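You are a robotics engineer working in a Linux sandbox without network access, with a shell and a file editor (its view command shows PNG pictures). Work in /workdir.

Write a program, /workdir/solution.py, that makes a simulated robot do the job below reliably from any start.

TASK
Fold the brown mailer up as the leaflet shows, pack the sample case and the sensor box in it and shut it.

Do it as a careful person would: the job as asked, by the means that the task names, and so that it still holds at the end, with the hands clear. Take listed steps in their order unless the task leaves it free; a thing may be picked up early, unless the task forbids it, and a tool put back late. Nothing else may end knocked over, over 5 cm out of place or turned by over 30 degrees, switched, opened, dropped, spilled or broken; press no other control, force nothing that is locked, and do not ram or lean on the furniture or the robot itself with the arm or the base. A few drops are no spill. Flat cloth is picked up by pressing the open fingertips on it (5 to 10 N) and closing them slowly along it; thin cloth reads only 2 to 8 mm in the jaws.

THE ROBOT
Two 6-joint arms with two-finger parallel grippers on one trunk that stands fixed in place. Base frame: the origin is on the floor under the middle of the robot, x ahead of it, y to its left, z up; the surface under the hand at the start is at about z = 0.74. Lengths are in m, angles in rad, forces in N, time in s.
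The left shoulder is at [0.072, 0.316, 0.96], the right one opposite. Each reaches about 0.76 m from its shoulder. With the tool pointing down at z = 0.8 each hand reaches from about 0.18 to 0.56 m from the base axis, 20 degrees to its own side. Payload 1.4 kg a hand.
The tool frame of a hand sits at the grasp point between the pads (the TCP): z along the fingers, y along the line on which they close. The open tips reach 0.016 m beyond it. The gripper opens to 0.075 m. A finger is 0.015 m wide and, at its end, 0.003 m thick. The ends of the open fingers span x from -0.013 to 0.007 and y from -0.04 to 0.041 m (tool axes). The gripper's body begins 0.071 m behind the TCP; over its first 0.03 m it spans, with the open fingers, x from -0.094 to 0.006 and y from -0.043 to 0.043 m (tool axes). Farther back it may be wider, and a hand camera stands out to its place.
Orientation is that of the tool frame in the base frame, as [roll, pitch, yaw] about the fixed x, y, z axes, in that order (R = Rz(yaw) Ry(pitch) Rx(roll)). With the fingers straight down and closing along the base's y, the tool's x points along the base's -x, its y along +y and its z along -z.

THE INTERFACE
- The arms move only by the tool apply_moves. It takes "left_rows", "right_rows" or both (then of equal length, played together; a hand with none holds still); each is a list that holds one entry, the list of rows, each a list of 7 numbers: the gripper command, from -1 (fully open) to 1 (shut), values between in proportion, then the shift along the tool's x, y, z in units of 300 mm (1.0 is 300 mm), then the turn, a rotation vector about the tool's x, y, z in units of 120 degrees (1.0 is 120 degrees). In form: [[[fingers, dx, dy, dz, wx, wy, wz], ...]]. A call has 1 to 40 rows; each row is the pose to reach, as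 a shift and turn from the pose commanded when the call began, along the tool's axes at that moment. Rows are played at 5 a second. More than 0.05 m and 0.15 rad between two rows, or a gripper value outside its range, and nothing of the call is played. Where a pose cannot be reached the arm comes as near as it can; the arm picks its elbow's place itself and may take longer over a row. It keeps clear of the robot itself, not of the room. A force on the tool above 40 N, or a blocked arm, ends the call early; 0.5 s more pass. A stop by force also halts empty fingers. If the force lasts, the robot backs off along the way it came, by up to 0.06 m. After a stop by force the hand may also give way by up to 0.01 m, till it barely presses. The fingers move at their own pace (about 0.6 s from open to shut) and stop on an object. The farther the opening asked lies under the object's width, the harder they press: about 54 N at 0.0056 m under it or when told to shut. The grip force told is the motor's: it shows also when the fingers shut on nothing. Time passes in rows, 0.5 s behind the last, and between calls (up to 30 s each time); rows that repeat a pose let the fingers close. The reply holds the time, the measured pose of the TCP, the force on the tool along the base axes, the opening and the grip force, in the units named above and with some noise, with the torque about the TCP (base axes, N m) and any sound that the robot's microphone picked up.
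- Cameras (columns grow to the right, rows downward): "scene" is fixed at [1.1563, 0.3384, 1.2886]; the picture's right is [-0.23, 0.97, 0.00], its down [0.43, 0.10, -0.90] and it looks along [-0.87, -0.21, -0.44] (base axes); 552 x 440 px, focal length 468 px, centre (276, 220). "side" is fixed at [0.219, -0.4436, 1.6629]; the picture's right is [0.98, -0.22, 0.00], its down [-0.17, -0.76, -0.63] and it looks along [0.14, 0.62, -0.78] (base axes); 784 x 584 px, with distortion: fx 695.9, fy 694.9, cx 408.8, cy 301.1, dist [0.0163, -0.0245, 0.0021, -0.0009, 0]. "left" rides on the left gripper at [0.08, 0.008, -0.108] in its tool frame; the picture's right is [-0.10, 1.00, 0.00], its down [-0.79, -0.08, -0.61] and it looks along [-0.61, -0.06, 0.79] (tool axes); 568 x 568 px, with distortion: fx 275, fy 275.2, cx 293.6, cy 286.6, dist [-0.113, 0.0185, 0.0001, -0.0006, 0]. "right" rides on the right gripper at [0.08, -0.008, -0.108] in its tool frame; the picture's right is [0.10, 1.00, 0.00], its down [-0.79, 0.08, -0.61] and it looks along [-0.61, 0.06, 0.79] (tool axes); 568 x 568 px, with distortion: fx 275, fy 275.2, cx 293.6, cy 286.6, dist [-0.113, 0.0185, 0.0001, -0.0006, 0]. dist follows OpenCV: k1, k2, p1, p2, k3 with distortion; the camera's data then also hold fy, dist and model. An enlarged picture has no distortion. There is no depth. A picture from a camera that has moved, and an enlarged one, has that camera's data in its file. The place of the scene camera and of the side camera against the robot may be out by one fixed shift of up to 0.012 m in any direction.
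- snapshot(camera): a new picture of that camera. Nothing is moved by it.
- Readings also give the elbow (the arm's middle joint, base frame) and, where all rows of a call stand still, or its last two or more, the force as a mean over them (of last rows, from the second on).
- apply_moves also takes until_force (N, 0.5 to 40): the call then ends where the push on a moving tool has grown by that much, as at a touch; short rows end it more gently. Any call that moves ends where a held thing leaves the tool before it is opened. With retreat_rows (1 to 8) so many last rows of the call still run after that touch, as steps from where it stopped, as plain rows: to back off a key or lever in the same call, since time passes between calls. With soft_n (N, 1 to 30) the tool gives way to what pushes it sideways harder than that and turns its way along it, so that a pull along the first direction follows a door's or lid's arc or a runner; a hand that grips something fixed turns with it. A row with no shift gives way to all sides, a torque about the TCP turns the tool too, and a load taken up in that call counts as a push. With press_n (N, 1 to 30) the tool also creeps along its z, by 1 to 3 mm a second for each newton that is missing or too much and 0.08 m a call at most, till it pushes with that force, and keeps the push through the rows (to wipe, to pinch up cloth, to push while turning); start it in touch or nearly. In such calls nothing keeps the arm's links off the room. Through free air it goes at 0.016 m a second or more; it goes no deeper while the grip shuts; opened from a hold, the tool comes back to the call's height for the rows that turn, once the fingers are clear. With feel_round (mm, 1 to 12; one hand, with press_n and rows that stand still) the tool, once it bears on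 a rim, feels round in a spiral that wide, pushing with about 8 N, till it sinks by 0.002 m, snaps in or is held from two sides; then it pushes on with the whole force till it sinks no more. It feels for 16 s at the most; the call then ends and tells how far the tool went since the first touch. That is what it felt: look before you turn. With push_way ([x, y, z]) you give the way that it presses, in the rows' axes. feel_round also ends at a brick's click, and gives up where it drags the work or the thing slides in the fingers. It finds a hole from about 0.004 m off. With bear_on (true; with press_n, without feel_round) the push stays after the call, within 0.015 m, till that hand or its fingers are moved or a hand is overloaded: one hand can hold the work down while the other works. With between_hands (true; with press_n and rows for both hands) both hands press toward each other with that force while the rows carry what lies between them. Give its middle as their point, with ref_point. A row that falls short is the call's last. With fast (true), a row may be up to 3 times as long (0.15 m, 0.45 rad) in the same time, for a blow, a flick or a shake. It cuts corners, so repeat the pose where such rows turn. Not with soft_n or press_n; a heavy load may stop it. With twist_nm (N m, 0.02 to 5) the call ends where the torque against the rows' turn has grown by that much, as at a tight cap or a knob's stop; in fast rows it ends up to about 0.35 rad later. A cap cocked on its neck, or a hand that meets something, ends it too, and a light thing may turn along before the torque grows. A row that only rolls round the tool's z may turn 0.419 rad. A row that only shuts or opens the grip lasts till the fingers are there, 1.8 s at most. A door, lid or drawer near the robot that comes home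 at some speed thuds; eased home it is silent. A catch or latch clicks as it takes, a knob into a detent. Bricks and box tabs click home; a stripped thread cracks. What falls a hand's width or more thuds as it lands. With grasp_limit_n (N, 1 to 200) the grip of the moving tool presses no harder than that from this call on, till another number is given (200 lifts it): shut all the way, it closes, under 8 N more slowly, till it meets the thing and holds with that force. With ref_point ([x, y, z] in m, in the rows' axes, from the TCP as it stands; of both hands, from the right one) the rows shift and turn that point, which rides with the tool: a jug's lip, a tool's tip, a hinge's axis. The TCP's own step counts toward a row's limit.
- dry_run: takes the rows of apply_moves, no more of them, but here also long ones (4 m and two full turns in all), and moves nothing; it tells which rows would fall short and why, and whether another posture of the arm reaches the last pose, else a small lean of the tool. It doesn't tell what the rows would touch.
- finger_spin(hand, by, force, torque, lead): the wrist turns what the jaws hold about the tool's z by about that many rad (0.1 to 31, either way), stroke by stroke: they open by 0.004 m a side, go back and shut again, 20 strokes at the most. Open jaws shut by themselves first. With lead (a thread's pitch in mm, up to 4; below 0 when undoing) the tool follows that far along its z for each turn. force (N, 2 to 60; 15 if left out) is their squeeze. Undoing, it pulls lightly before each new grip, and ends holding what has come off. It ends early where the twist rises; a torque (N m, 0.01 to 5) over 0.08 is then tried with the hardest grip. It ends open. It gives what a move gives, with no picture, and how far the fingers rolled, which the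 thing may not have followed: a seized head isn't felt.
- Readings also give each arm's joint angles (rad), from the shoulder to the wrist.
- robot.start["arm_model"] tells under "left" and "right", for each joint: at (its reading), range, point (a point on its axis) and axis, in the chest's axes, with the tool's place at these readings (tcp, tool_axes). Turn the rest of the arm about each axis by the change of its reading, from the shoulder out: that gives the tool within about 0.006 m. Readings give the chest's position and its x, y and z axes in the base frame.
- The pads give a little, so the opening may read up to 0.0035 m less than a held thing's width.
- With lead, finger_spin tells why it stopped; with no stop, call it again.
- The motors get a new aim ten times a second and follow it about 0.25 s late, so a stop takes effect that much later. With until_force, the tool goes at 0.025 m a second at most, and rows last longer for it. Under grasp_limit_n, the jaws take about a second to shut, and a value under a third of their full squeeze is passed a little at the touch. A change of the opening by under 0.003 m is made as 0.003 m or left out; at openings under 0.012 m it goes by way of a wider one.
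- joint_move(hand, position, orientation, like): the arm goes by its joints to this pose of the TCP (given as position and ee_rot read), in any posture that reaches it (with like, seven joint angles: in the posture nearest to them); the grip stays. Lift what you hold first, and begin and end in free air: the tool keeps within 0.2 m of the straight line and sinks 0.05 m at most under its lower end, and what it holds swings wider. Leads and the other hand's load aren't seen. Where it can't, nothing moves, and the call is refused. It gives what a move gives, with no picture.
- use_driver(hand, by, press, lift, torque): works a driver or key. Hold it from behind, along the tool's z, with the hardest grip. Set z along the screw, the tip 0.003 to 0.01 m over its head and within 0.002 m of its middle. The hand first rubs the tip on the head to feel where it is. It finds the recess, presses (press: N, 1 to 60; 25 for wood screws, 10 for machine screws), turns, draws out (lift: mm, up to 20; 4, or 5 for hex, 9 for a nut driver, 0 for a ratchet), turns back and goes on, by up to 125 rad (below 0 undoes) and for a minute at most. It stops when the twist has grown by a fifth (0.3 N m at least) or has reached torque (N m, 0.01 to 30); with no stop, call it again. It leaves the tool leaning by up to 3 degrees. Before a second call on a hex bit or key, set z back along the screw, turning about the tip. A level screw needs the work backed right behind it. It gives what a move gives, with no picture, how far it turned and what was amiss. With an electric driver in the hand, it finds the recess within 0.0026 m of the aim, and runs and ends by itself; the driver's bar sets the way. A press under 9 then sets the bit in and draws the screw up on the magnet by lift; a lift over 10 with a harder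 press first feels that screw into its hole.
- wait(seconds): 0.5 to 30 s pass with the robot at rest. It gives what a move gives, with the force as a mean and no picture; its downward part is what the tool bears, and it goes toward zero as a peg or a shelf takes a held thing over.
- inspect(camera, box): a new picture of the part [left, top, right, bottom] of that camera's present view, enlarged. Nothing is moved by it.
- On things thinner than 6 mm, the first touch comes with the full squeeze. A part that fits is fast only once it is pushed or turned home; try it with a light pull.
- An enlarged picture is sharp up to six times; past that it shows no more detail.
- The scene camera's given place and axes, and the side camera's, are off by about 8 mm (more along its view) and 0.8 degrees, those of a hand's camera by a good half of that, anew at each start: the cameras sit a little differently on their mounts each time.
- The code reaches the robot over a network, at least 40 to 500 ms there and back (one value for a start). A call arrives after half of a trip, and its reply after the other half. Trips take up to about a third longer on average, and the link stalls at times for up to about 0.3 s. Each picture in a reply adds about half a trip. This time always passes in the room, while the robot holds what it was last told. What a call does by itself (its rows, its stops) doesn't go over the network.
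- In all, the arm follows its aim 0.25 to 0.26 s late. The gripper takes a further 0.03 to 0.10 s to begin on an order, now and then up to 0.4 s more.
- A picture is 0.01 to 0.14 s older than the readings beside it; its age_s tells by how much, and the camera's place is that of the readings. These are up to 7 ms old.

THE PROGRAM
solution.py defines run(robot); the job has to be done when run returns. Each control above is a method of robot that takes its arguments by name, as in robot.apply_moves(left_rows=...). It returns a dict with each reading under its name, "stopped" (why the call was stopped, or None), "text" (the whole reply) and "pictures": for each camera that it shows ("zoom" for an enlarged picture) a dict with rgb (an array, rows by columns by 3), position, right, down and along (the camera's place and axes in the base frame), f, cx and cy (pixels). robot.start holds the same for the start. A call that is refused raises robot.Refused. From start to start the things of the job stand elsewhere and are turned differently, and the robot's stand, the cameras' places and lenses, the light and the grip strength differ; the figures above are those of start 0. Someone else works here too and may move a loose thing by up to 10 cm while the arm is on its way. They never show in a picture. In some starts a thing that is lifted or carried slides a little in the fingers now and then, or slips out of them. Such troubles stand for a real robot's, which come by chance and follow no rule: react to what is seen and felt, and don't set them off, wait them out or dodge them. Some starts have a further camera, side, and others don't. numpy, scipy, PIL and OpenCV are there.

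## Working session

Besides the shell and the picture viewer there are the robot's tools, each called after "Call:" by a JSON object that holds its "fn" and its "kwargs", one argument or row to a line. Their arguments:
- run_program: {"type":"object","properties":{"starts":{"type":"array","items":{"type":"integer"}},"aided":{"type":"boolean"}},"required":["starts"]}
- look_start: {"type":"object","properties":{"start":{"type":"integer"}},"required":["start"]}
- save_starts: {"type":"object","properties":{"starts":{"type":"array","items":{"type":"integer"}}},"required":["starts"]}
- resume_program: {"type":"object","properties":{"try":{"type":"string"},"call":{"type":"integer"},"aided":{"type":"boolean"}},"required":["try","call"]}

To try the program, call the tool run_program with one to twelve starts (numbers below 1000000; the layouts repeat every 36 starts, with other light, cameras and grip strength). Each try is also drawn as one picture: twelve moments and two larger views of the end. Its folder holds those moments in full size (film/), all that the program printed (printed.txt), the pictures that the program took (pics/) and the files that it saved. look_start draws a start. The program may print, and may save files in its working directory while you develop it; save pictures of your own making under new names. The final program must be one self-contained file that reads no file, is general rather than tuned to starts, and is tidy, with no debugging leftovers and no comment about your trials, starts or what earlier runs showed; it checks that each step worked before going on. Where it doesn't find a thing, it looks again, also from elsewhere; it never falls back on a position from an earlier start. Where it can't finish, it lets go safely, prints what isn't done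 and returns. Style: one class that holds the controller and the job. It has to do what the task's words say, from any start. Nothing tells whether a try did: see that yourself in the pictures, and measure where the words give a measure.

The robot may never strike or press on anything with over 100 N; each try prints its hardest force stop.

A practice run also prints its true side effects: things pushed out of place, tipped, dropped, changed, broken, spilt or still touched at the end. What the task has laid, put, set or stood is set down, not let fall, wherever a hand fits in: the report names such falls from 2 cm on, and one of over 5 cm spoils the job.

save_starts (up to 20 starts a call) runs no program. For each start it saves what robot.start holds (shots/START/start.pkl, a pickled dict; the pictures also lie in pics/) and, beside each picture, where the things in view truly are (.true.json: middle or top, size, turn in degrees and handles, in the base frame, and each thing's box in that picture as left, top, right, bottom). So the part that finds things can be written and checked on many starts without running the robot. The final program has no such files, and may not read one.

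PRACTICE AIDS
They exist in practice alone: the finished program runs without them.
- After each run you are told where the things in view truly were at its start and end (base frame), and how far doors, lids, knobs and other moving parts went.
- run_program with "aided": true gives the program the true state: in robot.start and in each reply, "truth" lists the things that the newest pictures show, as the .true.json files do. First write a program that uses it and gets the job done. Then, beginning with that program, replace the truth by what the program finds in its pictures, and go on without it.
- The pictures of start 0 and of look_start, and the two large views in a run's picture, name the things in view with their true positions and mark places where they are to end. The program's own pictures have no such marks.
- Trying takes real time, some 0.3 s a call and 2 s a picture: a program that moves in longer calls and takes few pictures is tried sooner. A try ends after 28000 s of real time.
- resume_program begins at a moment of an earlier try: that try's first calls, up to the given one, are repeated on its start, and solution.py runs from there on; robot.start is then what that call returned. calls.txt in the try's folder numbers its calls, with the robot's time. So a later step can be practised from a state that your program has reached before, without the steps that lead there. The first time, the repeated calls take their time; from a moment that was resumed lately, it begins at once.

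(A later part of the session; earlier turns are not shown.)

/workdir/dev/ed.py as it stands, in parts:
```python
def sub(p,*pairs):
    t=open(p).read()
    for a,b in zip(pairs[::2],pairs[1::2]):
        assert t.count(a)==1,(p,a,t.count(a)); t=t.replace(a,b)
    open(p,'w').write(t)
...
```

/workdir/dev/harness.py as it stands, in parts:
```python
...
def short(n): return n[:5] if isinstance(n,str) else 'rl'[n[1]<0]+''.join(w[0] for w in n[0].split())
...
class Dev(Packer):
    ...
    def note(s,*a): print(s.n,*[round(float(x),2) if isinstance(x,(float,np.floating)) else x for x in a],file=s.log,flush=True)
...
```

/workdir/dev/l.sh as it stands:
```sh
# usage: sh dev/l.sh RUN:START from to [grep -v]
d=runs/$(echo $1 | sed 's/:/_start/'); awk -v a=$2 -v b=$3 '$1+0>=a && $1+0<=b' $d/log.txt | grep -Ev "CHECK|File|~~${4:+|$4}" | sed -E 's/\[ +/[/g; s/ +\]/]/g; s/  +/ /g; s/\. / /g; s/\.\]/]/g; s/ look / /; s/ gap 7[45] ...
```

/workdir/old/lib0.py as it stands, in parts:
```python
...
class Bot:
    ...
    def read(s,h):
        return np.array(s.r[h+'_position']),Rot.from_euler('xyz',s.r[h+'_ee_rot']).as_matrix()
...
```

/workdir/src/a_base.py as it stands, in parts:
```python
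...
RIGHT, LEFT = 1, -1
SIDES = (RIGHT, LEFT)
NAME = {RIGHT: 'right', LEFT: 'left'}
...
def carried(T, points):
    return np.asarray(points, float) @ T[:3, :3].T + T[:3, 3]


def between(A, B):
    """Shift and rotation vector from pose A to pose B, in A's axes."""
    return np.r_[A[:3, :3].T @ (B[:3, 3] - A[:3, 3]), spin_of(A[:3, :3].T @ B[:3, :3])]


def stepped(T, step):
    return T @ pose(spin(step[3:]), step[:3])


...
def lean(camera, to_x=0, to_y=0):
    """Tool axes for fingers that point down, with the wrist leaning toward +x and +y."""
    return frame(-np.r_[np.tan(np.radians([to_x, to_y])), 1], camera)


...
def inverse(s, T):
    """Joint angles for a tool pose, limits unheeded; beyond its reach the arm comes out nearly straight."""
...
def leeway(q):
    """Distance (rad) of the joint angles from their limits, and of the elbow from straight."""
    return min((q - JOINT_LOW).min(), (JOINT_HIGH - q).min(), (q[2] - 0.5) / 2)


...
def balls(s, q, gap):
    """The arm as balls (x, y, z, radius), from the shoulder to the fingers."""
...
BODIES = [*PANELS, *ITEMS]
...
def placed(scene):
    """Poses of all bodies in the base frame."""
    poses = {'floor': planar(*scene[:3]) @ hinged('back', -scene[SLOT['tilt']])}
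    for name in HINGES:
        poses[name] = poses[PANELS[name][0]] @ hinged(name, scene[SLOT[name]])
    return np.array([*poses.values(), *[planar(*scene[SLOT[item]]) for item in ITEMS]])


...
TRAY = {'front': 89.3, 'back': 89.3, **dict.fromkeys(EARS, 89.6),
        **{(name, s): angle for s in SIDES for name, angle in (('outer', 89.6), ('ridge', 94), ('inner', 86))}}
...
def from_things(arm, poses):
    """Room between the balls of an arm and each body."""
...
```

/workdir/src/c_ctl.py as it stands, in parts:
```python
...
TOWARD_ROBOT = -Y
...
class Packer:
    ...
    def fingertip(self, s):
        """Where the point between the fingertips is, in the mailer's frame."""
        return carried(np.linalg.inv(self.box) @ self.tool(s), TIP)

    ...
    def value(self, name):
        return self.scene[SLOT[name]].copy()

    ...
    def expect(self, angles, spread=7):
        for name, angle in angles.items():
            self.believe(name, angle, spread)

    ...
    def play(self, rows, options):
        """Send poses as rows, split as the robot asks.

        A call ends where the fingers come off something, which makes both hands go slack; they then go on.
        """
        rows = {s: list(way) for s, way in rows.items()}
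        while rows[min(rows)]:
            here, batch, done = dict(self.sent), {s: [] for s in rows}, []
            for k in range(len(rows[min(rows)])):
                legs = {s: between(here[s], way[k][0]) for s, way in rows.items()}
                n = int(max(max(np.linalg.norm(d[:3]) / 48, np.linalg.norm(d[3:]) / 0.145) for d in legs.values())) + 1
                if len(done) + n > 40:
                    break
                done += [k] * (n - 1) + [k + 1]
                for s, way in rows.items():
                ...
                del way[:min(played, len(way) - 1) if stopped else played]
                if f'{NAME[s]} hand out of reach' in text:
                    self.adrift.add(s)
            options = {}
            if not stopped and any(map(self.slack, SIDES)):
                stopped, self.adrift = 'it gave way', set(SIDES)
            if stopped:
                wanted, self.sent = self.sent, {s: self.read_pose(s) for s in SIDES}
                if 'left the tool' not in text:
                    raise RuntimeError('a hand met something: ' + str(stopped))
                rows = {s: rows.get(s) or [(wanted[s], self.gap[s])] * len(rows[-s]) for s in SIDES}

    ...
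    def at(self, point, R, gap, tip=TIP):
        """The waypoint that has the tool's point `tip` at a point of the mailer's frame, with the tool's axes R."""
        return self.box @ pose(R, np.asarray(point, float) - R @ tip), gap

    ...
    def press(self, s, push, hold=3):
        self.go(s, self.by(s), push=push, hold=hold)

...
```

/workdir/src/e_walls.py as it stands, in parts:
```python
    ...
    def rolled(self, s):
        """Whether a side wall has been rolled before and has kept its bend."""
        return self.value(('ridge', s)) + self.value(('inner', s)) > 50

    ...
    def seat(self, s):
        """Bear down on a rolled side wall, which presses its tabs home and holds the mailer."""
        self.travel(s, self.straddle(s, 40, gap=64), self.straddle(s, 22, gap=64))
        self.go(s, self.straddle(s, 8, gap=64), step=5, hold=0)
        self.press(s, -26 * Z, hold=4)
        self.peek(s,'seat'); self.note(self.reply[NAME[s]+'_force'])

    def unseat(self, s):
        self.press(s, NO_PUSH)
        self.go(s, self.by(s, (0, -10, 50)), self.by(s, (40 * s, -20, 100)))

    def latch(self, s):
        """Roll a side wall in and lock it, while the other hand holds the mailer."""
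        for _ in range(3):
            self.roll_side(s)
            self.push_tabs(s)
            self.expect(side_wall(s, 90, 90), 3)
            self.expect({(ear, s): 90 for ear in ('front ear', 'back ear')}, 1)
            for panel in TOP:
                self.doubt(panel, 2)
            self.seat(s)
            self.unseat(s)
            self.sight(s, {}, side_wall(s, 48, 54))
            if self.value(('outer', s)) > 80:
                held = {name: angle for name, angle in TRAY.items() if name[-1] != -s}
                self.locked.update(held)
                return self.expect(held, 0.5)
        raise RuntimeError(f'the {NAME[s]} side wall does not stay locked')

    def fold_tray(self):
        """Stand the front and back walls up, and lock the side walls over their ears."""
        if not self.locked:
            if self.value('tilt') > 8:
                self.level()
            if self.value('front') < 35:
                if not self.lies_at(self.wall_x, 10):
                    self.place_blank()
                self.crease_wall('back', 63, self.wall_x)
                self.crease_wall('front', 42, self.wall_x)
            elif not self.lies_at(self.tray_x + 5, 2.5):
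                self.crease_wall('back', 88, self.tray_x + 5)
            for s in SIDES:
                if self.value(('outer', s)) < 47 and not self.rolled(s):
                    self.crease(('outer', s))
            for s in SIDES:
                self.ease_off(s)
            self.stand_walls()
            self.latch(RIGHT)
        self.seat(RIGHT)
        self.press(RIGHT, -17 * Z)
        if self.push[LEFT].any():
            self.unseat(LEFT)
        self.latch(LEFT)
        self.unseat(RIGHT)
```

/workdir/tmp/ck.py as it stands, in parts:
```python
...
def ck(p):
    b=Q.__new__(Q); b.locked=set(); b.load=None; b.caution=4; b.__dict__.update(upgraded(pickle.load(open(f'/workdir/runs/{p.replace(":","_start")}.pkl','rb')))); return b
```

```bash
cd /workdir && cat src/e_fold.py src/f_pack.py src/z_end.py
```

```text
    # ------------------------------------------------------------ the flat blank

    def holder(self, s, busy, line=0, aside=45):
        """A waypoint for pressing the blank down near a line y = const, with room for the other hand, or None."""
        def pressing(x, y, out, ahead, roll):
            R = lean(about(Z, s * roll) @ -X, ahead, -s * out)
            return pose(R, carried(self.box, (x, y, CARD)) + 7 * np.hypot(*R[:2, 2]) * Z - R @ TIP), 0

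        def ways(waypoint):
            return {s: [(pose(p=45 * Z) @ waypoint[0], 0), waypoint, (self.bearable(s, waypoint[0], -28 * Z)[1], 0)], -s: busy}

        spots = np.vstack([grid((-80, -45, 0, 45, 80), (-98, -45, 0, 45, 98, 165)), grid((-140, 140), (-40, 0, 40))])
        usual = -aside * s * self.box[1, :2]
        spots = [(x, y, np.linalg.norm(usual - (x, y))) for x, y in spots if abs(y - line) < 95
                 and leeway(inverse(s, pressing(x, y, 20, 0, 0)[0])) > -0.25]
        variants = sorted(itertools.product(spots, (20, 30, 10, 40, 0), (0, -15, 15, -30), (0, -45, 45)),
                          key=lambda v: v[0][2] / 4 + abs(v[1] - 20) + abs(v[2]) + abs(v[3]) / 3)
        holds = (pressing(x, y, *rest) for (x, y, _), *rest in variants)
        return self.choose((hold for hold in holds if self.bearable(s, hold[0], -28 * Z)[0][2] < -18
                            and self.clearance(s, [self.shifted(hold, 25 * Z)], SIDE_WALLS + EARS) > 12), ways, 30)

    def bear_down(self, s, waypoint, force):
        self.travel(s, (pose(p=25 * Z) @ waypoint[0], 0))
        self.go(s, waypoint, step=6, hold=0)
        self.press(s, -force * Z)

    def ease_off(self, s, height=45):
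        if self.push[s].any():
            self.press(s, NO_PUSH, hold=2)
            self.go(s, self.by(s, height * Z), hold=0)

    def prying(self, panel, flip, lean_by):
        """Waypoints of the outer of the open fingers for each phase of creasing an ear or a side wall.

        The finger lifts the card by friction on its end face, about the fold nearest to the edge. Once
        that fold has taken a set, the finger gets under the card and sweeps the whole panel over.
        """
        (hinge, edge, radius, slant, top, *_), out = CREASES[panel], panel[1] * X

        def arc(angle, radius, tilt=5, z=0, knee=0):
            (cos, sin), R = polar(angle), lean(flip * TOWARD_ROBOT, panel[1] * tilt, lean_by)
            point = hinge + knee * out + (radius - knee) * (cos * out + sin * Z) + (z + 5 * abs(R[1, 2])) * Z
            return self.at(point, R, OPEN, TIP + np.sign(R[:, 1] @ out) * OPEN / 2 * Y)

        lift = [arc(angle, edge, knee=max(0, edge - 66)) for angle in (12, 24, 37, 50)]
        sweep = [arc(angle, radius, slant, 3 + slant / 10) for angle in np.linspace(0, top, 10)]
        return {'hover': [arc(self.value(panel) / 2, edge + 16, z=30)],
                'touch': [arc(0, edge + 12, z=12), arc(0, edge + 9, z=-1), arc(0, edge, z=-1)],
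                'ease': [arc(0, edge, z=4)], 'lift': lift[:2], 'bend': lift[2:],
                'sweep': [arc(35, edge + 25), arc(15, edge + 25, slant), arc(0, edge + 15, slant, 8), *sweep],
                'leave': [*sweep[-2:4:-1], arc(50, edge + 15, slant), arc(55, edge + 30, 15, 10)]}

    def plan_crease(self, panel):
        """Hand, its phases and the other hand's hold for creasing a panel where the blank lies, or None."""
        def busy(phases):
            return [*phases['hover'], phases['touch'][-1], *phases['sweep'][:3], phases['sweep'][-1]]

        hinge = CREASES[panel][0]
        for s in sorted(SIDES, key=lambda t: np.linalg.norm(SHOULDER[t] - carried(self.box, hinge * (1.4, 1, 0)))):
            ways = (self.prying(panel, flip, lean_by) for lean_by in (0, 10, -10, 20, -20, 30, -30) for flip in SIDES)
            phases = self.choose(ways, lambda phases: {s: busy(phases)})
            held = self.push[-s].any() and abs(self.fingertip(-s)[1] - hinge[1]) < 102
            if phases and held and self.spare({s: busy(phases), -s: [self.by(-s)]}) > 20:
                return s, phases, self.by(-s)
            hold = phases and self.holder(-s, busy(phases), hinge[1])
            if hold:
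                return s, phases, hold
        return None

    def creased(self, panel):
        return self.value(panel) > 0.75 * CREASES[panel][-1]

    def pry(self, s, phases, out, force, nearer):
        """Lift a flat panel by its edge; tells whether the edge held the finger back to the end."""
        *down, edge = phases['touch']
        self.go(s, *[self.shifted(waypoint, -nearer * out) for waypoint in down], edge, step=3, hold=0)
        self.press(s, -force * out - 2 * Z)
        for phase, down, step in (('ease', 0.2, 0.7), ('lift', 0.2, 8), ('bend', 0.55, 8)):
            self.rep(s,phase)
            if self.lag(s) @ out < -11:
                return False
            self.go(s, *phases[phase], push=-force * unit(out + down * Z), step=step, hold=0)
        self.rep(s,'pried')
        return self.lag(s) @ out > -11

    def crease(self, panel):
        """While one hand holds the blank down, lift an ear or a side wall by its edge and bend it till it stays up.

        Later tries push harder, or come down nearer to the card, as the table's edge may catch the finger.
        """
        out, (*_, least, rest) = panel[1] * X, CREASES[panel]
        for harder, nearer in ((0, 0), (1.5, 0), (1.5, 6), (3, 0), (0, 6)):
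            plan = self.plan_crease(panel)
            if plan is None:
                raise RuntimeError(f'the {panel[0]} is out of reach')
            s, phases, hold = plan
            before = np.linalg.inv(self.box)
            if not (self.push[-s].any() and np.allclose(hold[0], self.aim(-s))):
                for t in SIDES:
                    self.ease_off(t)
                self.approach({s: self.shifted(*phases['hover'], 30 * Z), -s: self.shifted(hold, 25 * Z)})
                self.sight(-s)
                self.bear_down(-s, (self.box @ before @ hold[0], 0), 28)
            self.travel(s, *phases['hover'])
            self.doubt('mailer', NUDGED)
            self.sight(s)
            phases = {name: [(self.box @ before @ T, gap) for T, gap in way] for name, way in phases.items()}
            if self.value(panel) < 10 and not self.pry(s, phases, out, least + harder, nearer):
                self.go(s, *phases['hover'], push=NO_PUSH)
                self.sight(s)
            self.go(s, *phases['sweep'][:3], push=NO_PUSH, hold=0)
            self.rep(s,'set')
            self.go(s, *phases['sweep'][3:], step=10)
            self.rep(s,'swept')
            self.go(s, *phases['leave'], step=15)
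            self.expect({panel: rest}, 8)
            if panel in EARS:
                self.doubt(PANELS[panel][0], 1)
            else:
                self.believe(panel, rest, 4)
                self.expect({('ridge', panel[1]): 4.5, ('inner', panel[1]): 11}, 1.5)
            self.sight(s, {}, {panel: rest / 2}, {panel: 5})
            if self.creased(panel):
                return
        raise RuntimeError(f'the {panel[0]} does not stay up')

    def by_ear(self, ear, lean_by, flip=1, depth=35, along=35):
        """Waypoints, by the angles of the ear and its wall, for a hand that pinches an ear from its free end."""
        wall, s = ear[0].split()[0], ear[1]
        point = s * (105 + depth), (66.5 + along) * (1 if wall == 'back' else -1)
        way = np.array([-s, -1]) * polar(lean_by)

        def pinch(angle, wall_angle=self.value(wall), gap=0, back=0):
            return self.pinching(ear, {wall: wall_angle, ear: angle}, point, way, (0, -flip), gap, back)

        return pinch

    def face(self, s, waypoint):
        """Go to a waypoint just short of the mailer, and look from there."""
        self.travel(s, waypoint)
        self.doubt('mailer', NUDGED / 2)
        return self.sight(s)

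    def take(self, s, *way):
        """Bring the open fingers about a panel, and close them on it at the last waypoint."""
        self.go(s, *way[:-1], step=10, hold=0)
        self.go(s, way[-1], hold=4)
        self.rep(s,'pinch')
        self.check_pinch(s)

    def check_pinch(self, s):
        if not 0.8 < self.read_gap(s) < 5:
            raise RuntimeError('the fingers missed the card')

    def release(self, s, waypoint, gap=56, back=45):
        self.go(s, waypoint, step=10, hold=0)
        self.go(s, (waypoint[0], gap), push=NO_PUSH, hold=3)
        self.go(s, self.by(s, back=back))

    def along(self, way, poses):
        """Waypoints that keep their place on the mailer while it goes through poses."""
        return [(pose_ @ np.linalg.inv(self.box) @ T, gap) for (T, gap), pose_ in zip(way, poses)]

    def lies_at(self, x, slack):
        """Whether the mailer lies square before the robot, x away."""
        miss = self.value('mailer') - (x, 0, -90)
        return (abs(np.r_[miss[:2], wrapped(miss[2])]) < slack * np.array([7, 12, 2.5])).all()

    def toward(self, x, count, lateness=1):
        """Poses of the mailer on its way to lying square before the robot, x away."""
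        now = self.value('mailer')
        way = np.array([x - now[0], -now[1], wrapped(-90 - now[2])])
        return [planar(*now + way * (k / count) ** lateness) for k in range(1, count + 1)]

    def haul(self, ways, poses, **options):
        """Take the mailer, which the hands pinch, through poses on the table, and the hands through waypoints on it."""
        self.move({s: self.along(way, poses) for s, way in ways.items()}, **{'step': 14, 'turn': 4, **options})
        self.state[SCENE][:3] = flat(poses[-1])
        self.doubt('mailer', NUDGED * 1.5)

    def plan_haul(self, plan):
        """The ear, hand and pinch that take the blank farthest along a plan, the ear's angle, and how far."""
        offers = []
        for ear in EARS:
            raised = self.value(ear) > 50
            if not raised and (carried(self.box, CREASES[ear][0] + 65 * ear[1] * X)[0] < self.depth - 530
                               or self.plan_crease(ear) is None):
                continue
            for lean_by, angle, flip, s in itertools.product((0, 15, -15, 30, -30), (85, 65, 105), SIDES, SIDES):
                pinch = self.by_ear(ear, lean_by, flip)
                way = [[pinch(angle), pinch(75, gap=56, back=45)], [pinch(angle), pinch(angle, gap=56, back=45)]]
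                if self.clearance(s, [*way[0], *way[1], pinch(75, gap=56)], SIDE_WALLS) < 3:
                    continue
                count = len([*itertools.takewhile(lambda T: self.spare(
                    {s: self.along(way[T is not plan[0]], [T, T])}) > 15, plan)])
                offers.append((count - (not raised) * min(2, count / 3), ear, s, pinch, angle, count))
                if count == len(plan):
                    break
        offers = [offer for offer in offers if offer[-1] >= min(len(plan), 5)]
        return max(offers, key=by_score)[1:] if offers else None

    def shoves(self, goal):
        """Pushes on the blank's rim, as the fingertip's track and the blank's poses, the most helpful first."""
        offers, items = [], placed(self.scene)
        for x, y, u, v in RIM:
            point, way = np.array([x, y, 0]), -np.array([u, v, 0])
            turn = np.cross(point - PIVOT, way)[2] / 150 ** 2
            step = pose(p=PIVOT) @ planar(*way[:2], np.degrees(turn)) @ pose(p=-PIVOT)
            step = np.linalg.matrix_power(step, int(20 / (1 + (150 * turn) ** 2)))
            poses = [self.box]
            while len(poses) < 7:
                poses.append(poses[-1] @ step)
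                outline = carried(poses[-1], OUTLINE)
                if outline[:, 0].max() > self.depth - 5 or min(
                        from_things(np.c_[outline, np.zeros(len(outline))], items)[len(PANELS):]) < 12:
                    break
                track = np.array([carried(self.box, point - 20 * way), *[carried(T, point - 5 * way) for T in poses]])
                if sample(self.table, table_cell(track)).min() > 15 and len(poses) > 2:
                    offers.append((np.square(outline - carried(goal, OUTLINE)).mean(), track, poses[-1]))
        return [offer[1:] for offer in sorted(offers, key=by_score)]

    def shove(self, goal):
        """Push the blank some way toward a pose with the shut fingertips, which trail on the table."""
        for track, after in self.shoves(goal):
            def trailing(s, tilt, roll):
                R = lean(about(Z, roll) @ unit(SHOULDER[s] - track[0]), *tilt * unit(track[-1] - track[0])[:2])
                return s, [(pose(R, point + 7 * np.hypot(*R[:2, 2]) * Z - R @ TIP), 0) for point in track]

            variants = itertools.starmap(trailing, itertools.product(SIDES, (12, 24), (0, 60, -60)))
            s, way = self.choose(variants, lambda variant: dict([variant])) or (None, None)
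            if way and self.headroom(s, pose(p=30 * Z) @ way[0][0], 0) > 15:
                break
        else:
            raise RuntimeError('the blank is out of reach')
        self.retire(-s)
        self.bear_down(s, way[0], 2.5)
        self.rep(s,'down')
        self.go(s, *way[1:], step=7)
        self.rep(s,'shoved')
        self.ease_off(s)
        self.retire(s)
        place, _ = self.search('blank', [self.shoot(t) for t in SIDES], flat(after), (70, 70, 25))
        self.believe('mailer', place, (10, 10, 3))
        for t in SIDES:
            self.sight(t)

    def place_blank(self, slack=1):
        """Bring the flat blank before the robot with its lid pointing away, leading it by a raised ear."""
        goal = np.array([self.flat_x, 0, -90])
        for _ in range(16):
            if self.lies_at(self.flat_x, slack):
                return
            slack = 1
            self.tell=False
            plan = self.slide_plan(goal)
            for t in SIDES:
                self.ease_off(t)
            offer = self.plan_haul(plan)
            if offer is None:
                self.note('shove',self.value('mailer'))
                self.shove(plan[:7][-1])
                continue
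            ear, s, pinch, angle, count = offer
            self.tell=True; self.note('haul',ear,s,angle,count,len(self.slide_plan(goal)))
            if not self.creased(ear):
                self.crease(ear)
            for t in SIDES:
                self.ease_off(t)
            self.retire(-s)
            self.face(s, pinch(75, gap=56, back=45))
            self.take(s, pinch(75, gap=56), pinch(75))
            self.go(s, pinch(angle), hold=0)
            self.haul({s: [pinch(angle)] * count}, self.slide_plan(goal)[:count], hold=2)
            self.rep(s,'hauled')
            self.release(s, pinch(angle))
            self.doubt(ear, 5)
            self.sight(s)
        raise RuntimeError('the blank does not come into place')

    def crease_blank(self):
        """Place the blank, and crease its ears."""
        self.place_blank()
        for ear in EARS:
            if not self.creased(ear):
                self.place_blank(3)
                self.crease(ear)
        for s in SIDES:
            self.ease_off(s)

    # ------------------------------------------------------------ packing

    def place_tray(self, x):
        """If the folded mailer has been shifted, take it between the two hands and slide it back."""
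        def beside(s, off):
            return self.at((s * (111 + off), -15, 22), lean(camera, s * tilt), 0)

        for _ in range(4):
            if self.lies_at(x, 4):
                return
            poses = self.toward(x, 8)
            for count, tilt, camera in itertools.product((8, 5, 3), (30, 15, 45), (-Y, Y)):
                ways = {s: [beside(s, 35), *self.along([beside(s, 0), beside(s, 35)], 2 * [poses[count - 1]])] for s in SIDES}
                if self.spare(ways) > 12:
                    break
            else:
                raise RuntimeError('the mailer is out of reach')
            self.approach({s: self.shifted(beside(s, 35), 30 * Z) for s in SIDES})
            self.move({s: [beside(s, 30)] for s in SIDES}, hold=0)
            self.move({s: [beside(s, 0)] for s in SIDES}, {s: -4 * s * X for s in SIDES}, step=5, late=True, hold=2)
            before = self.box
            self.haul({s: [beside(s, 0)] * count for s in SIDES}, poses[:count], step=8)
            self.peek(RIGHT,'slid')
            self.move({s: [beside(s, 35)] for s in SIDES}, dict.fromkeys(SIDES, NO_PUSH))
            self.move({s: [self.by(s, back=50)] for s in SIDES}, hold=0)
            for item in ITEMS:
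                T = np.linalg.inv(before) @ planar(*self.value(item))
                if (abs(T[:2, 3]) < (108, 66)).all():
                    self.believe(item, (*flat(self.box @ T), CARD), (5, 5, 4, 0.01))
            for s in SIDES:
                self.retire(s)
                self.sight(s)
        raise RuntimeError('the mailer does not come into place')

    def spans(self, item):
        """The least and the greatest x and y of an item in the mailer's frame."""
        corners = footprint(item, np.linalg.inv(self.box) @ planar(*self.value(item)))
        return corners.min(0), corners.max(0)

    def inside(self, item):
        low, high = self.spans(item)
        return (low > (-103, -68)).all() and (high < (103, 68)).all()

    def check_tray(self, s):
        """Look into the mailer from above, and find again any item that should be there and isn't seen."""
        items = [item for item in ITEMS if self.inside(item)]
        self.travel(s, self.at((25 * s, -35, 105), lean(s * X, 5 * s, -18), OPEN))
        self.doubt('mailer', NUDGED / 2)
        for item in items:
            self.doubt(item, (3, 3, 3, 0))
        seen = self.sight(s)
        for item in items:
            if (seen[item] or 0) < 0.5:
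                self.find_item(item)

    def lay(self, item, front, tilt, middle):
        """Lay an item in the mailer with its front edge first, the hand leaning clear of the lid."""
        self.pick(item, upright=True)
        self.lift(30)
        s, _, hold = self.load
        if hold[2, 2] > -0.999:
            return self.park()
        turned = planar(0, ITEMS[item][1] / 2, 0 if s * hold[0, 0] > 0 else 180) @ hold
        x = np.clip(middle + (item == 'sensor box') * 6 * s - turned[0, 3], -14, 14)

        def tilted(z, ahead=0, aside=0):
            return self.box @ pose(about(X, tilt), (x + aside * s, front - ahead, CARD + z)) @ turned

        self.carry(*self.swing(s, self.aim(s), tilted(30, front + 45, 250)))
        self.carry(tilted(88, front + 45, 225), tilted(88, front + 30), tilted(60, 6), tilted(24))
        self.settle(s, (1, 1, 0))
        self.carry(tilted(1), step=4, push=-Z)
        self.rep(s,'down')
        self.unload(ITEMS[item][1] + 6)
        self.believe(item, (*flat(self.box @ planar(x, front + ITEMS[item][1] / 2, 0)), CARD), (4, 4, 3, 0.01))
        self.go(s, self.by(s, (0, -8, 46)), self.by(s, (0, -25, 100)), step=10, hold=0)
        self.check_tray(s)

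    def nudge(self, s, item, back):
        """Push an item in the mailer toward the front wall, till its far edge is at y = back."""
        (left, _), (right, now) = self.spans(item)

        def behind(y, z):
            return self.at((np.clip((left + right) / 2, -25, 25), y, z), lean(s * X, 8 * s, -18), 0)

        self.go(s, behind(now - 10, 90), behind(now + 5, 50), behind(now + 13, 25), step=15)
        self.settle(s, (1, 1, 0))
        self.go(s, behind(now + 13, 11), behind(back + 7, 11), step=4, hold=2)
        self.settle(s, (0, 1, 0))
        self.rep(s,'nudged')
        self.believe(item, (*flat(self.box @ planar((left + right) / 2, back - ITEMS[item][1] / 2, 0)), CARD), (3, 5, 4, 0.01))
        self.go(s, behind(back + 12, 40), behind(back - 10, 100), hold=0)
        self.check_tray(s)

    def draw_back(self, item):
        """Drag an item in the mailer away from the front wall, with the shut fingertips pressed on its top."""
        (left, front), (right, back) = self.spans(item)

        def above(y, z):
            return self.at(((left + right) / 2, (front + back) / 2 + y, CARD + ITEMS[item][2] + z), lean(-X, 0, -12), 0)

        self.retire(RIGHT)
        self.travel(LEFT, above(-20, 90))
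        self.go(LEFT, above(0, 40), above(5, 14), step=15)
        self.settle(LEFT, (1, 1, 0))
        self.go(LEFT, above(5, 4), step=4, push=-3 * Z, hold=2)
        self.go(LEFT, above(20, 4), step=3, push=(0, 1.5, -3), hold=2)
        self.rep(LEFT,'drawn')
        self.believe(item, (*flat(self.box @ planar((left + right) / 2, (front + back) / 2 + 10, 0)), CARD), (3, 7, 4, 0.01))
        self.go(LEFT, above(15, 40), above(-10, 90), push=NO_PUSH, hold=0)
        self.doubt('mailer', NUDGED)
        self.check_tray(LEFT)

    def stow(self, item, front, tilt, middle=0, back=68):
        for _ in range(6):
            if not self.inside(item):
                self.lay(item, front, tilt, middle)
            elif self.spans(item)[1][1] > back + 6:
                self.nudge(LEFT, item, back)
            else:
                self.note(item,*self.spans(item))
                return
        raise RuntimeError(f'the {item} does not come to lie in its place')

    def pack(self):
        """The sample case goes in front and the sensor box behind it, both clear of where the flaps will go."""
        self.place_tray(self.tray_x + 5)
        if not self.inside('sensor box') or not self.inside('sample case'):
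            self.retire(RIGHT)
            self.stow('sample case', -25, 10, back=3)
            self.retire(LEFT)
            self.stow('sensor box', 15.5, 20, np.mean(self.spans('sample case'), 0)[0])
        for _ in range(3):
            self.note('case',*self.spans('sample case'))
            if self.spans('sample case')[0][1] < -53:
                self.draw_back('sample case')
        if not all(map(self.inside, ITEMS)):
            raise RuntimeError('the things are not both in the mailer')

def run(robot):
    Packer(robot).work()
```

```bash
cd /workdir && cat dev/harness.py dev/ed.py tmp/ck.py; sh dev/l.sh 131:134 225 262 VIA
```

```text
# ================= development harness (not part of the final program)
import pickle,os,time,traceback,json
np.set_printoptions(precision=1,suppress=True,linewidth=200)
def hinge_name(n):
    n=n.replace('brown mailer ',''); s=1 if n.startswith('right') else -1
    for k,v in (('tuck flap','flap'),('wing',('wing',s)),('lid','lid'),('front ear',('front ear',s)),('back ear',('back ear',s)),('outer',('outer',s)),('top',('ridge',s)),('inner',('inner',s)),('front wall','front'),('back wall','back')):
        if k in n: return v
def short(n): return n[:5] if isinstance(n,str) else 'rl'[n[1]<0]+''.join(w[0] for w in n[0].split())
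def truth_scene(things,scene=None):
    sc=np.full(SCENE_SIZE,np.nan) if scene is None else scene.copy()
    for t in things:
        c=np.array(t.get('centre',[0,0,0]))*1e3
        if t['name']=='brown mailer': sc[:3]=c[0],c[1],t['yaw']
        elif t['name'] in ITEMS: sc[SLOT[t['name']]]=c[0],c[1],t['yaw'],t['foot_top_z'][0]*1e3-TABLE
        elif 'now' in t: sc[SLOT[hinge_name(t['name'])]]=t['now']
    return sc
class Spy:
    def __init__(s,robot,dev): s.robot=robot; s.dev=dev; s.start=robot.start; s.Refused=robot.Refused
    def __getattr__(s,name):
        def call(**k):
            d=s.dev; d.n+=1; r=getattr(s.robot,name)(**k)
            for l in r['text'].split('\n'):
                if l.startswith(('stopped','heard','left hand','right hand')): d.note('   >',l[:200])
            d.truth=r.get('truth',[])
            return r
        return call
class Dev(Packer):
    def __init__(s,robot):
        s.log=open('log.txt','a'); s.n=0; s.told={}; s.bias=None; s.tell=True
        s.robot=Spy(robot,s)
        if not FROM: Packer.__init__(s,s.robot)
    def note(s,*a): print(s.n,*[round(float(x),2) if isinstance(x,(float,np.floating)) else x for x in a],file=s.log,flush=True)
    def save(s,name):
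        d={k:v for k,v in s.__dict__.items() if k not in('robot','log','views','skip')}; d['reply']={k:v for k,v in s.reply.items() if k!='pictures'}
        pickle.dump(d,open(f'{name}.pkl','wb')); s.note('CHECKPOINT',name,'t',s.reply['clock'],'real %.0f'%(time.time()-T0),'cpu %.0f'%time.process_time())
    def shoot(s,h):
        p=Packer.shoot(s,h); p['dev']=d=dict(h=h,n=s.n,reply=dict({k:v for k,v in s.reply.items() if k!='pictures'},truth=s.truth),pic={k:v for k,v in p.items() if k not in('light','tint','card','clear','rgb','white','red','blue','green','hand','stance')},jpg=cv2.imencode('.png',p['rgb'])[1],**{k:pickle.loads(pickle.dumps(getattr(s,k))) for k in('state','cov','sent','push','grey','motors','gap','heading','mount')})
        os.makedirs('looks',exist_ok=True); pickle.dump(d,open(f'looks/{s.n:04d}.pkl','wb')); return p
    def look(s,h,*g,picture=None,**k):
        picture=picture or s.shoot(h); c0=s.camera(picture); b0=s.box; d=picture['dev']; d.update(state=s.state.copy(),cov=s.cov.copy(),guesses=g,kw=k); s.shot=d['reply']
        seen=Packer.look(s,h,*g,picture=picture,**k); d.update(after=s.state.copy()); pickle.dump(d,open(f'looks/{d["n"]:04d}.pkl','wb'))
        tr=truth_scene(s.shot.get('truth',[])); sc=s.scene; txt=[]
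        tip=lambda c,b:carried(np.linalg.inv(b)@c@np.linalg.inv(s.mount[h]),TIP)
        txt.append(f'd{tip(s.camera(picture),s.box)-tip(c0,b0)} box{sc[:3]}')
        if np.isfinite(tr[0]):
            e=sc[:3]-tr[:3]; e[2]=wrapped(e[2]); txt.append(f'e{e}')
        for n in HINGES:
            i=SLOT[n]; bad=abs(sc[i]-tr[i])>3
            if bad or abs(sc[i]-s.told.get(n,0))>2.5: txt.append(f'{short(n)}={sc[i]:.0f}'+(f'!{tr[i]:.0f}' if bad else '')+(f'({seen[n]:.1f})' if seen[n] is not None else '(-)')); s.told[n]=sc[i]
        if abs(sc[-1])>1: txt.append('TILT%.0f'%sc[-1])
        for n in ITEMS:
            i=SLOT[n]
            if sc[i][0]>0 and seen[n] is not None and (np.linalg.norm(sc[i]-s.told.get(n,0))>1.5):
                e=(sc[i]-tr[i])[:3]; e[2]=wrapped(e[2],180); txt.append(f'{short(n)}{sc[i][:3]}({seen[n]:.1f})'+(f'e{e}' if np.isfinite(e[0]) else '')); s.told[n]=sc[i].copy()
        s.note('look',NAME[h][0],'%.2f'%seen['mailer'],*txt); return seen
    def play(s,rows,options):
        n=len(rows[min(rows)]); worst={}
        for k in range(n):
            A={h:balls(h,inverse(h,rows[h][k][0] if h in rows else s.sent[h]),rows[h][k][1] if h in rows else s.gap[h]) for h in SIDES}
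            worst['arms']=min(worst.get('arms',99),from_arm(A[1],A[-1])+4)
            for h in rows: worst['body']=min(worst.get('body',99),from_body(h,A[h])); worst['limit']=min(worst.get('limit',99),1000*leeway(inverse(h,rows[h][k][0]))+1)
        bad={k:round(v) for k,v in worst.items() if v<10}
        if bad: s.note('TIGHT',[NAME[h] for h in rows],bad)
        stack=[f.name for f in traceback.extract_stack()]
        if INJECT and s.faults<INJECT[0] and not {'let_go','find_mailer','survey'}&set(stack) and set(stack)&set(INJECT[2]) and RNG.random()<INJECT[1]:
            s.faults+=1; s.note('INJECTED',[f for f in stack[stack.index('work'):] if f not in('f','attempt','go','move','play','work')] if 'work' in stack else stack[-6:])
            Packer.play(s,{h:way[:max(1,len(way)//2)] for h,way in rows.items()},options)
            Packer.play(s,{h:[(s.read_pose(h),s.gap[h])]*2 for h in SIDES},{})
            s.adrift=set(); raise RuntimeError('injected')
        try: Packer.play(s,rows,options)
        except RuntimeError:
            for h in rows: s.note('STOP of',n,NAME[h][0],'last',np.degrees(inverse(h,rows[h][-1][0])),'read',np.degrees(s.read_joints(h)),'off',between(s.read_pose(h),rows[h][-1][0])[:3])
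            raise
    def route(s,h,goal,gap):
        r=Packer.route(s,h,goal,gap)
        if r[1]>5: s.note('ROUTE lacks',NAME[h],r[1])
        return r
    def aim_anew(s,h): s.note('ANEW',NAME[h],s.lag(h)); Packer.aim_anew(s,h)
    def find_fingertips(s,h,p):
        k=Packer.find_fingertips(s,h,p); s.note('tips',k,s.state[FLAWS[h]][28:31]); return k
    def peek(s,h,tag=''):
        s.robot.snapshot(camera=NAME[h]); s.rep(h,tag)
    def rep(s,h,tag=''):
        e=s.box[:3,:3].T@(carried(s.tool(h),TIP)-carried(s.aim(h),TIP)); tr=truth_scene(s.truth)
        s.note(tag,NAME[h][0],'err',e,'gap %.1f'%s.read_gap(h),*([f'box{tr[:3]}'] if np.abs(tr[:3]-s.told.get('box',0)).max()>1.5 and not s.told.update(box=tr[:3]) else []),*[f'{short(n)}:{tr[SLOT[n]]:.0f}' for n in HINGES if abs(tr[SLOT[n]]-s.told.get(n,0))>3])
def _wrap(name):
    def f(s,*a,**k):
        if name in s.skip: return
        s.note('==',name,*a); r=getattr(Packer,name)(s,*a,**k); s.save(f'{name}{s.n}'); return r
    setattr(Dev,name,f)
for _n in 'survey clear_away crease crease_blank stand_walls latch fold_tray pack crease_flap fold_wings lower_lid tuck'.split(): _wrap(_n)
def _mishap(s,e): s.note('MISHAP',e,[f.name for f in traceback.extract_tb(e.__traceback__)][1:]); s.save(f'mishap{s.n}')
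Dev.mishap=_mishap; Dev.skip=(); Dev.faults=0; RNG=np.random.default_rng(); INJECT=None
def upgraded(d):
    if 'joints' in d: d['motors']=d.pop('joints')
    if len(d['state'])<SCENE.stop: d['state']=np.r_[d['state'],0]; d['cov']=np.pad(d['cov'],(0,1)); d['cov'][-1,-1]=1e-4
    return d
def _rest(s,k): s.skip='survey clear_away crease_blank fold_tray pack'.split()[:k]; s.work()
Dev.go_on=_rest
T0=time.time()
def run(robot):
    cv2.setNumThreads(1)
    b=Dev(robot)
    if FROM: b.trim={s:np.zeros(3) for s in SIDES}; b.locked=set(); b.lid_down=False; b.load=None; b.caution=4; b.__dict__.update(upgraded(pickle.load(open('/workdir/runs/'+FROM+'.pkl','rb'))))
    try:
        for st in STAGES:
            b.note('==',st); eval('b.'+st); b.save(''.join(c for c in st if c.isalnum() or c in '-_'))
    except Exception:
        b.note(traceback.format_exc()[-900:]); print(traceback.format_exc()[-300:])
def sub(p,*pairs):
    t=open(p).read()
    for a,b in zip(pairs[::2],pairs[1::2]):
        assert t.count(a)==1,(p,a,t.count(a)); t=t.replace(a,b)
    open(p,'w').write(t)
def cut(p,a,b,new):
    t=open(p).read(); i=t.index(a); j=t.index(b,i) if b else len(t); open(p,'w').write(t[:i]+new+t[j:])
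A,B,C,D,E,W,F,G=('/workdir/src/'+n+'.py' for n in('a_base','b_see','c_ctl','d_job','e_fold','e_walls','f_pack','g_shut'))
import sys
exec(''.join(open(f'/workdir/src/{n}.py').read() for n in('a_base','b_see','c_ctl','d_job','e_fold','e_walls','f_pack','g_shut'))); exec(open('/workdir/dev/vis.py').read())
class Q(Packer):
    tell=True
    def note(s,*a): print(*a)
def ck(p):
    b=Q.__new__(Q); b.locked=set(); b.load=None; b.caution=4; b.__dict__.update(upgraded(pickle.load(open(f'/workdir/runs/{p.replace(":","_start")}.pkl','rb')))); return b
225 r 0.81 d[0.2 -11.4 0] box[372.2 -6 -87.8] e[2.2 -1 -0.8] front=89(0.9) back=90(0.9) rfe=86(0.7) rbe=88(0.7) lfe=89(-) lbe
225 == latch 1
227 r 0.86 d[0.8 -0.7 0.1] box[372.8 -5.2 -87.8] e[2.8 -0.2 -0.8] lo=47!37(-)
230 upright r err [8.4 -2.7 -5] gap 50.7 rfe:90 ro:90 rr:17 ri:21 lo:37
232 level r err [-0.1 -3.4 -2.4] gap 51.0 rfe:90 ro:90 rr:72 ri:22 lo:37
235 ridge r err [-1.7 -4.4 -2.9] gap 52.0 rfe:90 ro:90 rr:99 ri:23 lo:37
237 past r err [-10.6 -1.5 -2.9] gap 36.4 rfe:90 ro:89 rr:99 ri:33 lo:37
238 deep r err [-7.6 -3.4 -3.9] gap 39.4 rfe:90 ro:89 rr:98 ri:55 lo:37
239 > stopped in row 6 (left hand): the force on the tool passed its limit at 40 N (the readings are from after the stop); th
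239 STOP of 8 r last [32.1 28.5 117.7 19 98.7 27.7] read [32.1 29.2 117.5 20.3 97.6 28.5] off [-8 -0.4 -2.3]
239 STOPPED False True [2.7 -3.4 -4.2] [4.3 4.9 8.4]
239 MISHAP a hand met something: stopped in row 6 (left hand): the force on the tool passed its limit at 40 N (the readings a
241 > heard: click, click
244 TIGHT ['left'] {'limit': 9}
```

```bash
cd /workdir && python3 - <<'Q'
exec(open('dev/ed.py').read())
sub(C,"""        A call ends where the fingers come off something, which makes both hands go slack; they then go on.
        \"\"\"
        rows = {s: list(way) for s, way in rows.items()}
""","""        A call ends where the fingers come off something, or where the hand that only holds the work down is
        overloaded. That makes both hands go slack; they then go on, the overloaded one more gently.
        \"\"\"
        rows, still = {s: list(way) for s, way in rows.items()}, set(SIDES) - set(rows)
""","""                if 'left the tool' not in text:
                    raise RuntimeError('a hand met something: ' + str(stopped))
""","""                overloaded = [s for s in still if f'({NAME[s]} hand)' in stopped and np.linalg.norm(self.push[s]) > 16]
                if not overloaded and 'left the tool' not in text:
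                    raise RuntimeError('a hand met something: ' + stopped)
                for s in overloaded:
                    self.note('EASED',NAME[s])
                    self.push[s], rows[s] = 0.8 * self.push[s], []
                    wanted[s] = stepped(self.sent[s], 0.8 * between(self.sent[s], wanted[s]))
""")
sub(W,"""            if self.value(('outer', s)) > 80:
                held = {name: angle for name, angle in TRAY.items() if name[-1] != -s}
                self.locked.update(held)
                return self.expect(held, 0.5)
""","""            if self.latched(s):
                return
""","""    def latch(self, s):
""","""    def latched(self, s):
        \"\"\"Whether a side wall stays up by itself; it and what it holds then count as fixed.\"\"\"
        if min(self.value(('outer', s)), self.value('front'), self.value('back')) > 80:
            held = {name: angle for name, angle in TRAY.items() if name[-1] != -s}
            self.locked.update(held)
            self.expect(held, 0.5)
        return ('outer', s) in self.locked

    def latch(self, s):
""","""        if not self.locked:
            if self.value('tilt') > 8:
""","""        if not self.latched(RIGHT):
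            if self.value('tilt') > 8:
""","self.value(('outer', s)) < 47 and not self.rolled(s)","self.value(('outer', s)) < 30 and not self.rolled(s)",
"""        self.seat(RIGHT)
        self.press(RIGHT, -17 * Z)
        if self.push[LEFT].any():
            self.unseat(LEFT)
        self.latch(LEFT)
        self.unseat(RIGHT)
""","""        if not self.latched(LEFT):
            self.seat(RIGHT)
            self.press(RIGHT, -17 * Z)
            if self.push[LEFT].any():
                self.unseat(LEFT)
            self.latch(LEFT)
            self.unseat(RIGHT)
""")
Q
grep -n "^TRAY\|^TOP\|^FOLDS\|^SIDE_WALLS\|^WINGS\|^EARS" -A3 src/a_base.py | head -50; sh dev/l.sh 131:116 418 445; grep -h "VIA\|ROUTE" runs/131_start12[569]/log.txt | cut -c1-90 | head -50
```

```text
322:WINGS = [('wing', s) for s in SIDES]
323:TOP = ['lid', 'flap', *WINGS]
324:EARS = [(name, s) for s in SIDES for name in ('back ear', 'front ear')]
325:SIDE_WALLS = [(name, s) for s in SIDES for name in ('outer', 'ridge', 'inner')]
326:TRAY = {'front': 89.3, 'back': 89.3, **dict.fromkeys(EARS, 89.6),
327-        **{(name, s): angle for s in SIDES for name, angle in (('outer', 89.6), ('ridge', 94), ('inner', 86))}}
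328:FOLDS = [*[[{name: angle} for angle in range(0, 91, 18)] for name in ('front', 'back')],
329-         *[[side_wall(s, *angles) for angles in ((0, 0), (23, 0), (48, 9), (48, 27), (48, 54), (90, 90))] for s in SIDES],
330-         *[[{name: angle} for angle in range(0, 91, 18)] for name in TOP + EARS]]
331-# Panels that are creased while the blank lies flat: a point on the hinge, how far out the edge is,
418 on r err [1.6 -0.2 -0.8] gap 0.0 box[405 1 -90] back:91 flap:70 lw:94
423 down r err [2 0.2 3.2] gap 0.0 lid:59 flap:60 rw:88
425 r 0.72 d[-1 -3.3 0.3] box[406.9 2.8 -90.5] e[0.9 1.8 -0.5] lid=38(0.9) flap=56!48(0.4) rw=84!87(0.4)
425 == tuck
425 VIA left [38, 25, 41, 5, 0]
425 TIGHT ['left'] {'limit': -1}
427 > stopped in row 19 (left hand): the force on the tool passed its limit at 40 N (the readings are from after the stop); t
427 STOP of 59 l last [15.4 73.6 50.4 51.1 51.9 19.6] read [12.8 69.4 52.3 53.8 49.7 16.4] off [0.9 5.9 35.6]
427 STOPPED False False [1.4 -0.2 1] [-18.7 -2.7 15.7]
427 MISHAP a hand met something: stopped in row 19 (left hand): the force on the tool passed its limit at 40 N (the readings 
503 VIA right [20, 21, 17, 20, 15, 21, 14]
503 ROUTE lacks right 13.95
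539 VIA left [19, 21, 16, 15, 9, 20, 6]
539 ROUTE lacks left 5.58
572 VIA left [29, 26, 31, 8, 0]
588 VIA right [28, 27, 30, 9, 0]
597 VIA left [30, 26, 31, 9, 0]
633 VIA left [38, 33, 43, 13, 0]
257 VIA right [20, 22, 17, 18, 10, 26, 13]
257 ROUTE lacks right 9.83
291 VIA left [19, 21, 17, 16, 10, 23, 8]
291 ROUTE lacks left 8.39
326 VIA left [31, 29, 31, 13, 0]
342 VIA right [33, 31, 31, 16, 2, 33, 20]
343 VIA left [32, 33, 25, 3, 0]
353 VIA left [31, 28, 31, 14, 0]
389 VIA left [39, 28, 42, 11, 0]
264 VIA right [18, 19, 13, 8, 4, 18, 3]
298 VIA left [18, 20, 15, 8, 5, 18, 2]
332 VIA left [31, 28, 30, 14, 0]
348 VIA right [31, 28, 31, 13, 0]
349 VIA left [32, 33, 25, 3, 0]
359 VIA left [31, 29, 31, 14, 0]
395 VIA left [36, 32, 39, 11, 0]
```

```bash
cd /workdir && sed -n '/^def balls/,/^def from_table/p' src/a_base.py; grep -n "def lean" -A6 src/a_base.py; grep -n "def from_things" -A16 src/a_base.py; grep -n "HAND_BALLS\|FINGER" src/a_base.py | head
```

```text
def balls(s, q, gap):
    """The arm as balls (x, y, z, radius), from the shoulder to the fingers."""
    T, (_, shoulder, elbow, wrist, swivel, _), (_, pin, *_) = forward(s, q)
    ahead, neck = spin(pin * np.arctan2(60, 245)) @ unit(wrist - elbow), unit(swivel - wrist)
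    over, out = np.cross(ahead, pin), np.cross(neck, pin)
    arm = [*np.linspace(np.r_[shoulder, 40], np.r_[elbow, 35], 7), np.r_[elbow + 18 * pin, 40],
           np.r_[elbow - 18 * pin, 40], np.r_[elbow + 55 * over + 40 * ahead, 42],
           *np.linspace(np.r_[elbow + 60 * over + 80 * ahead, 30], np.r_[wrist - 40 * ahead, 30], 5),
           np.r_[wrist + 8 * pin, 37], np.r_[wrist - 8 * pin, 37], np.r_[wrist + 20 * neck + 50 * out, 30],
           np.r_[swivel + 55 * out, 34], np.r_[swivel + 80 * out, 34]]
    finger = FINGER_BALLS + [0, gap / 2, 0, 0]
    hand = np.vstack([HAND_BALLS, finger, finger * [1, -1, 1, 1]])
    return np.vstack([arm, np.c_[carried(T, hand[:, :3]), hand[:, 3]]])


def apart(A, B):
    return np.linalg.norm(A[:, None, :3] - B[:, :3], axis=2) - A[:, 3:] - B[:, 3]


def from_body(s, arm):
    """Room between an arm's wrist and hand and the robot's beam and its own upper arm."""
    outer = arm[LINK_BALLS:]
    d = np.c_[outer[:, 0] - 160, abs(outer[:, 1]) - 450, abs(outer[:, 2] + TABLE - 835) - 42]
    beam = np.linalg.norm(np.maximum(d, 0), axis=1) + np.minimum(d.max(1), 0) - outer[:, 3]
    own = np.vstack([arm[:5], np.r_[SHOULDER[s] - 70 * Z, 50], np.r_[SHOULDER[s] - 30 * Z, 50]])
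    return min(beam.min(), apart(own, arm[WRIST_BALLS:]).min())


def from_table(T):
80:def lean(camera, to_x=0, to_y=0):
81-    """Tool axes for fingers that point down, with the wrist leaning toward +x and +y."""
82-    return frame(-np.r_[np.tan(np.radians([to_x, to_y])), 1], camera)
83-
84-
85-def polar(degrees):
86-    return np.array([np.cos(np.radians(degrees)), np.sin(np.radians(degrees))])
343:def from_things(arm, poses):
344-    """Room between the balls of an arm and each body."""
345-    local = np.einsum('bij,bni->bnj', poses[:, :3, :3], arm[:, :3] - poses[:, None, :3, 3])
346-    d = local @ PLANES[..., :3].transpose(0, 2, 1) + PLANES[:, None, :, 3]
347-    faces, rim = d[..., :2].max(2), d[..., 2:].max(2)
348-    return (np.hypot(np.maximum(faces, 0), np.maximum(rim, 0)) - arm[:, 3]).min(1)
349-
350-
169:HAND_BALLS = np.array([*np.linspace([-44, 0, -100, 29], [-44, 0, -180, 30], 5), [-86, 0, -98, 16],
172:FINGER_BALLS = np.array([[0, 1.5, 13, 3.5], [-4, 2, 4, 5], [-1, 4, -10, 7], [-18, 4, -10, 7], [-3, 7, -28, 9],
189:    finger = FINGER_BALLS + [0, gap / 2, 0, 0]
190:    hand = np.vstack([HAND_BALLS, finger, finger * [1, -1, 1, 1]])
209:    return (carried(T, HAND_BALLS[:, :3])[:, 2] - HAND_BALLS[:, 3]).min()
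```

```bash
cd /workdir && ls runs/131_start116/*.pkl | tr '\n' ' '; cat > tmp/bu.py <<'Q'
exec(open('/workdir/tmp/ck.py').read())
np.set_printoptions(precision=0,suppress=True,linewidth=200)
b=ck('131:116/lower_lid425')
def show(pts,R):
    for p in pts:
        T,g=b.at(p,R,0); q=inverse(LEFT,T); A=balls(LEFT,q,0); d=from_things(A,placed(b.scene)); i=np.argsort(d)[:3]
        js=[int(np.argmin([from_things(A[k:k+1],placed(b.scene))[j] for k in range(len(A))])) for j in i]
        print(p,'lee %.2f'%leeway(q),[(short(BODIES[j]) if 0 else BODIES[j],round(d[j]),carried(np.linalg.inv(b.box),A[k,:3]).round().tolist()) for j,k in zip(i,js)])
R=lean(TOWARD_ROBOT,-40)
print(b.value('lid'),b.value('flap'),b.value(('wing',LEFT)),b.fingertip(LEFT))
show(np.linspace((-140,105,60),(-48,92,15),6),R); show([(-48,82,6),(-48,73,5)],R)
Q
python3 tmp/bu.py; ls runs/131_start116/pics | sed -n '1,400p' | tail -40 | tr '\n' ' '; sed -n '424,430p' runs/131_start116/calls.txt | cut -c1-200
```

```text
runs/131_start116/clear_away59.pkl runs/131_start116/crease108.pkl runs/131_start116/crease138.pkl runs/131_start116/crease157.pkl runs/131_start116/crease200.pkl runs/131_start116/crease219.pkl runs/131_start116/crease76.pkl runs/131_start116/crease_blank159.pkl runs/131_start116/crease_flap400.pkl runs/131_start116/fold_tray337.pkl runs/131_start116/fold_wings412.pkl runs/131_start116/latch298.pkl runs/131_start116/latch335.pkl runs/131_start116/lower_lid425.pkl runs/131_start116/mishap427.pkl runs/131_start116/pack389.pkl runs/131_start116/stand_walls268.pkl runs/131_start116/survey34.pkl runs/131_start116/tuck479.pkl runs/131_start116/work.pkl 38.349152882689665 55.58592578376569 90.0 [-166.  -51.  142.]
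[-140.  105.   60.] lee 0.26 [(('ridge', -1), 38, [-141.0, 105.0, 63.0]), (('outer', -1), 45, [-141.0, 105.0, 63.0]), ('back', 47, [-141.0, 105.0, 63.0])]
[-122.  102.   51.] lee 0.28 [(('wing', -1), 30, [-122.0, 102.0, 54.0]), ('lid', 32, [-122.0, 102.0, 54.0]), (('ridge', -1), 33, [-141.0, 103.0, 68.0])]
[-103.  100.   42.] lee 0.29 [(('wing', -1), 23, [-109.0, 104.0, 52.0]), ('lid', 25, [-117.0, 101.0, 64.0]), ('back', 27, [-117.0, 101.0, 64.0])]
[-85.  97.  33.] lee 0.30 [(('wing', -1), 15, [-98.0, 98.0, 55.0]), ('back', 22, [-98.0, 98.0, 55.0]), ('lid', 22, [-108.0, 100.0, 71.0])]
[-66.  95.  24.] lee 0.31 [(('wing', -1), 13, [-89.0, 98.0, 62.0]), ('back', 19, [-89.0, 98.0, 62.0]), (('back ear', -1), 19, [-102.0, 101.0, 85.0])]
[-48.  92.  15.] lee 0.31 [(('wing', -1), 7, [-102.0, 98.0, 60.0]), ('back', 16, [-102.0, 98.0, 60.0]), (('back ear', -1), 16, [-99.0, 99.0, 92.0])]
(-48, 82, 6) lee 0.35 [('back', 6, [-83.0, 88.0, 67.0]), ('lid', 6, [-83.0, 88.0, 67.0]), (('back ear', -1), 6, [-99.0, 89.0, 83.0])]
(-48, 73, 5) lee 0.39 [('back', -3, [-83.0, 79.0, 66.0]), ('lid', -3, [-83.0, 79.0, 66.0]), (('outer', -1), -2, [-115.0, 80.0, 69.0])]
459_right.json 459_right.png 461_right.json 461_right.png 466_right.json 466_right.png 469_right.json 469_right.png 474_right.json 474_right.png 476_right.json 476_right.png 487_right.json 487_right.png 489_right.json 489_right.png 491_right.json 491_right.png 493_right.json 493_right.png 496_left.json 496_left.png 498_left.json 498_left.png 500_left.json 500_left.png 502_left.json 502_left.png 511_right.json 511_right.png 519_right.json 519_right.png 524_right.json 524_right.png 527_right.json 527_right.png 535_right.json 535_right.png 536_left.json 536_left.png 424 1031.3 s apply_moves
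425 1031.7 s snapshot
426 1042.7 s apply_moves
427 1048.0 s apply_moves
428 1049.7 s apply_moves
429 1051.6 s apply_moves
430 1053.3 s apply_moves
```

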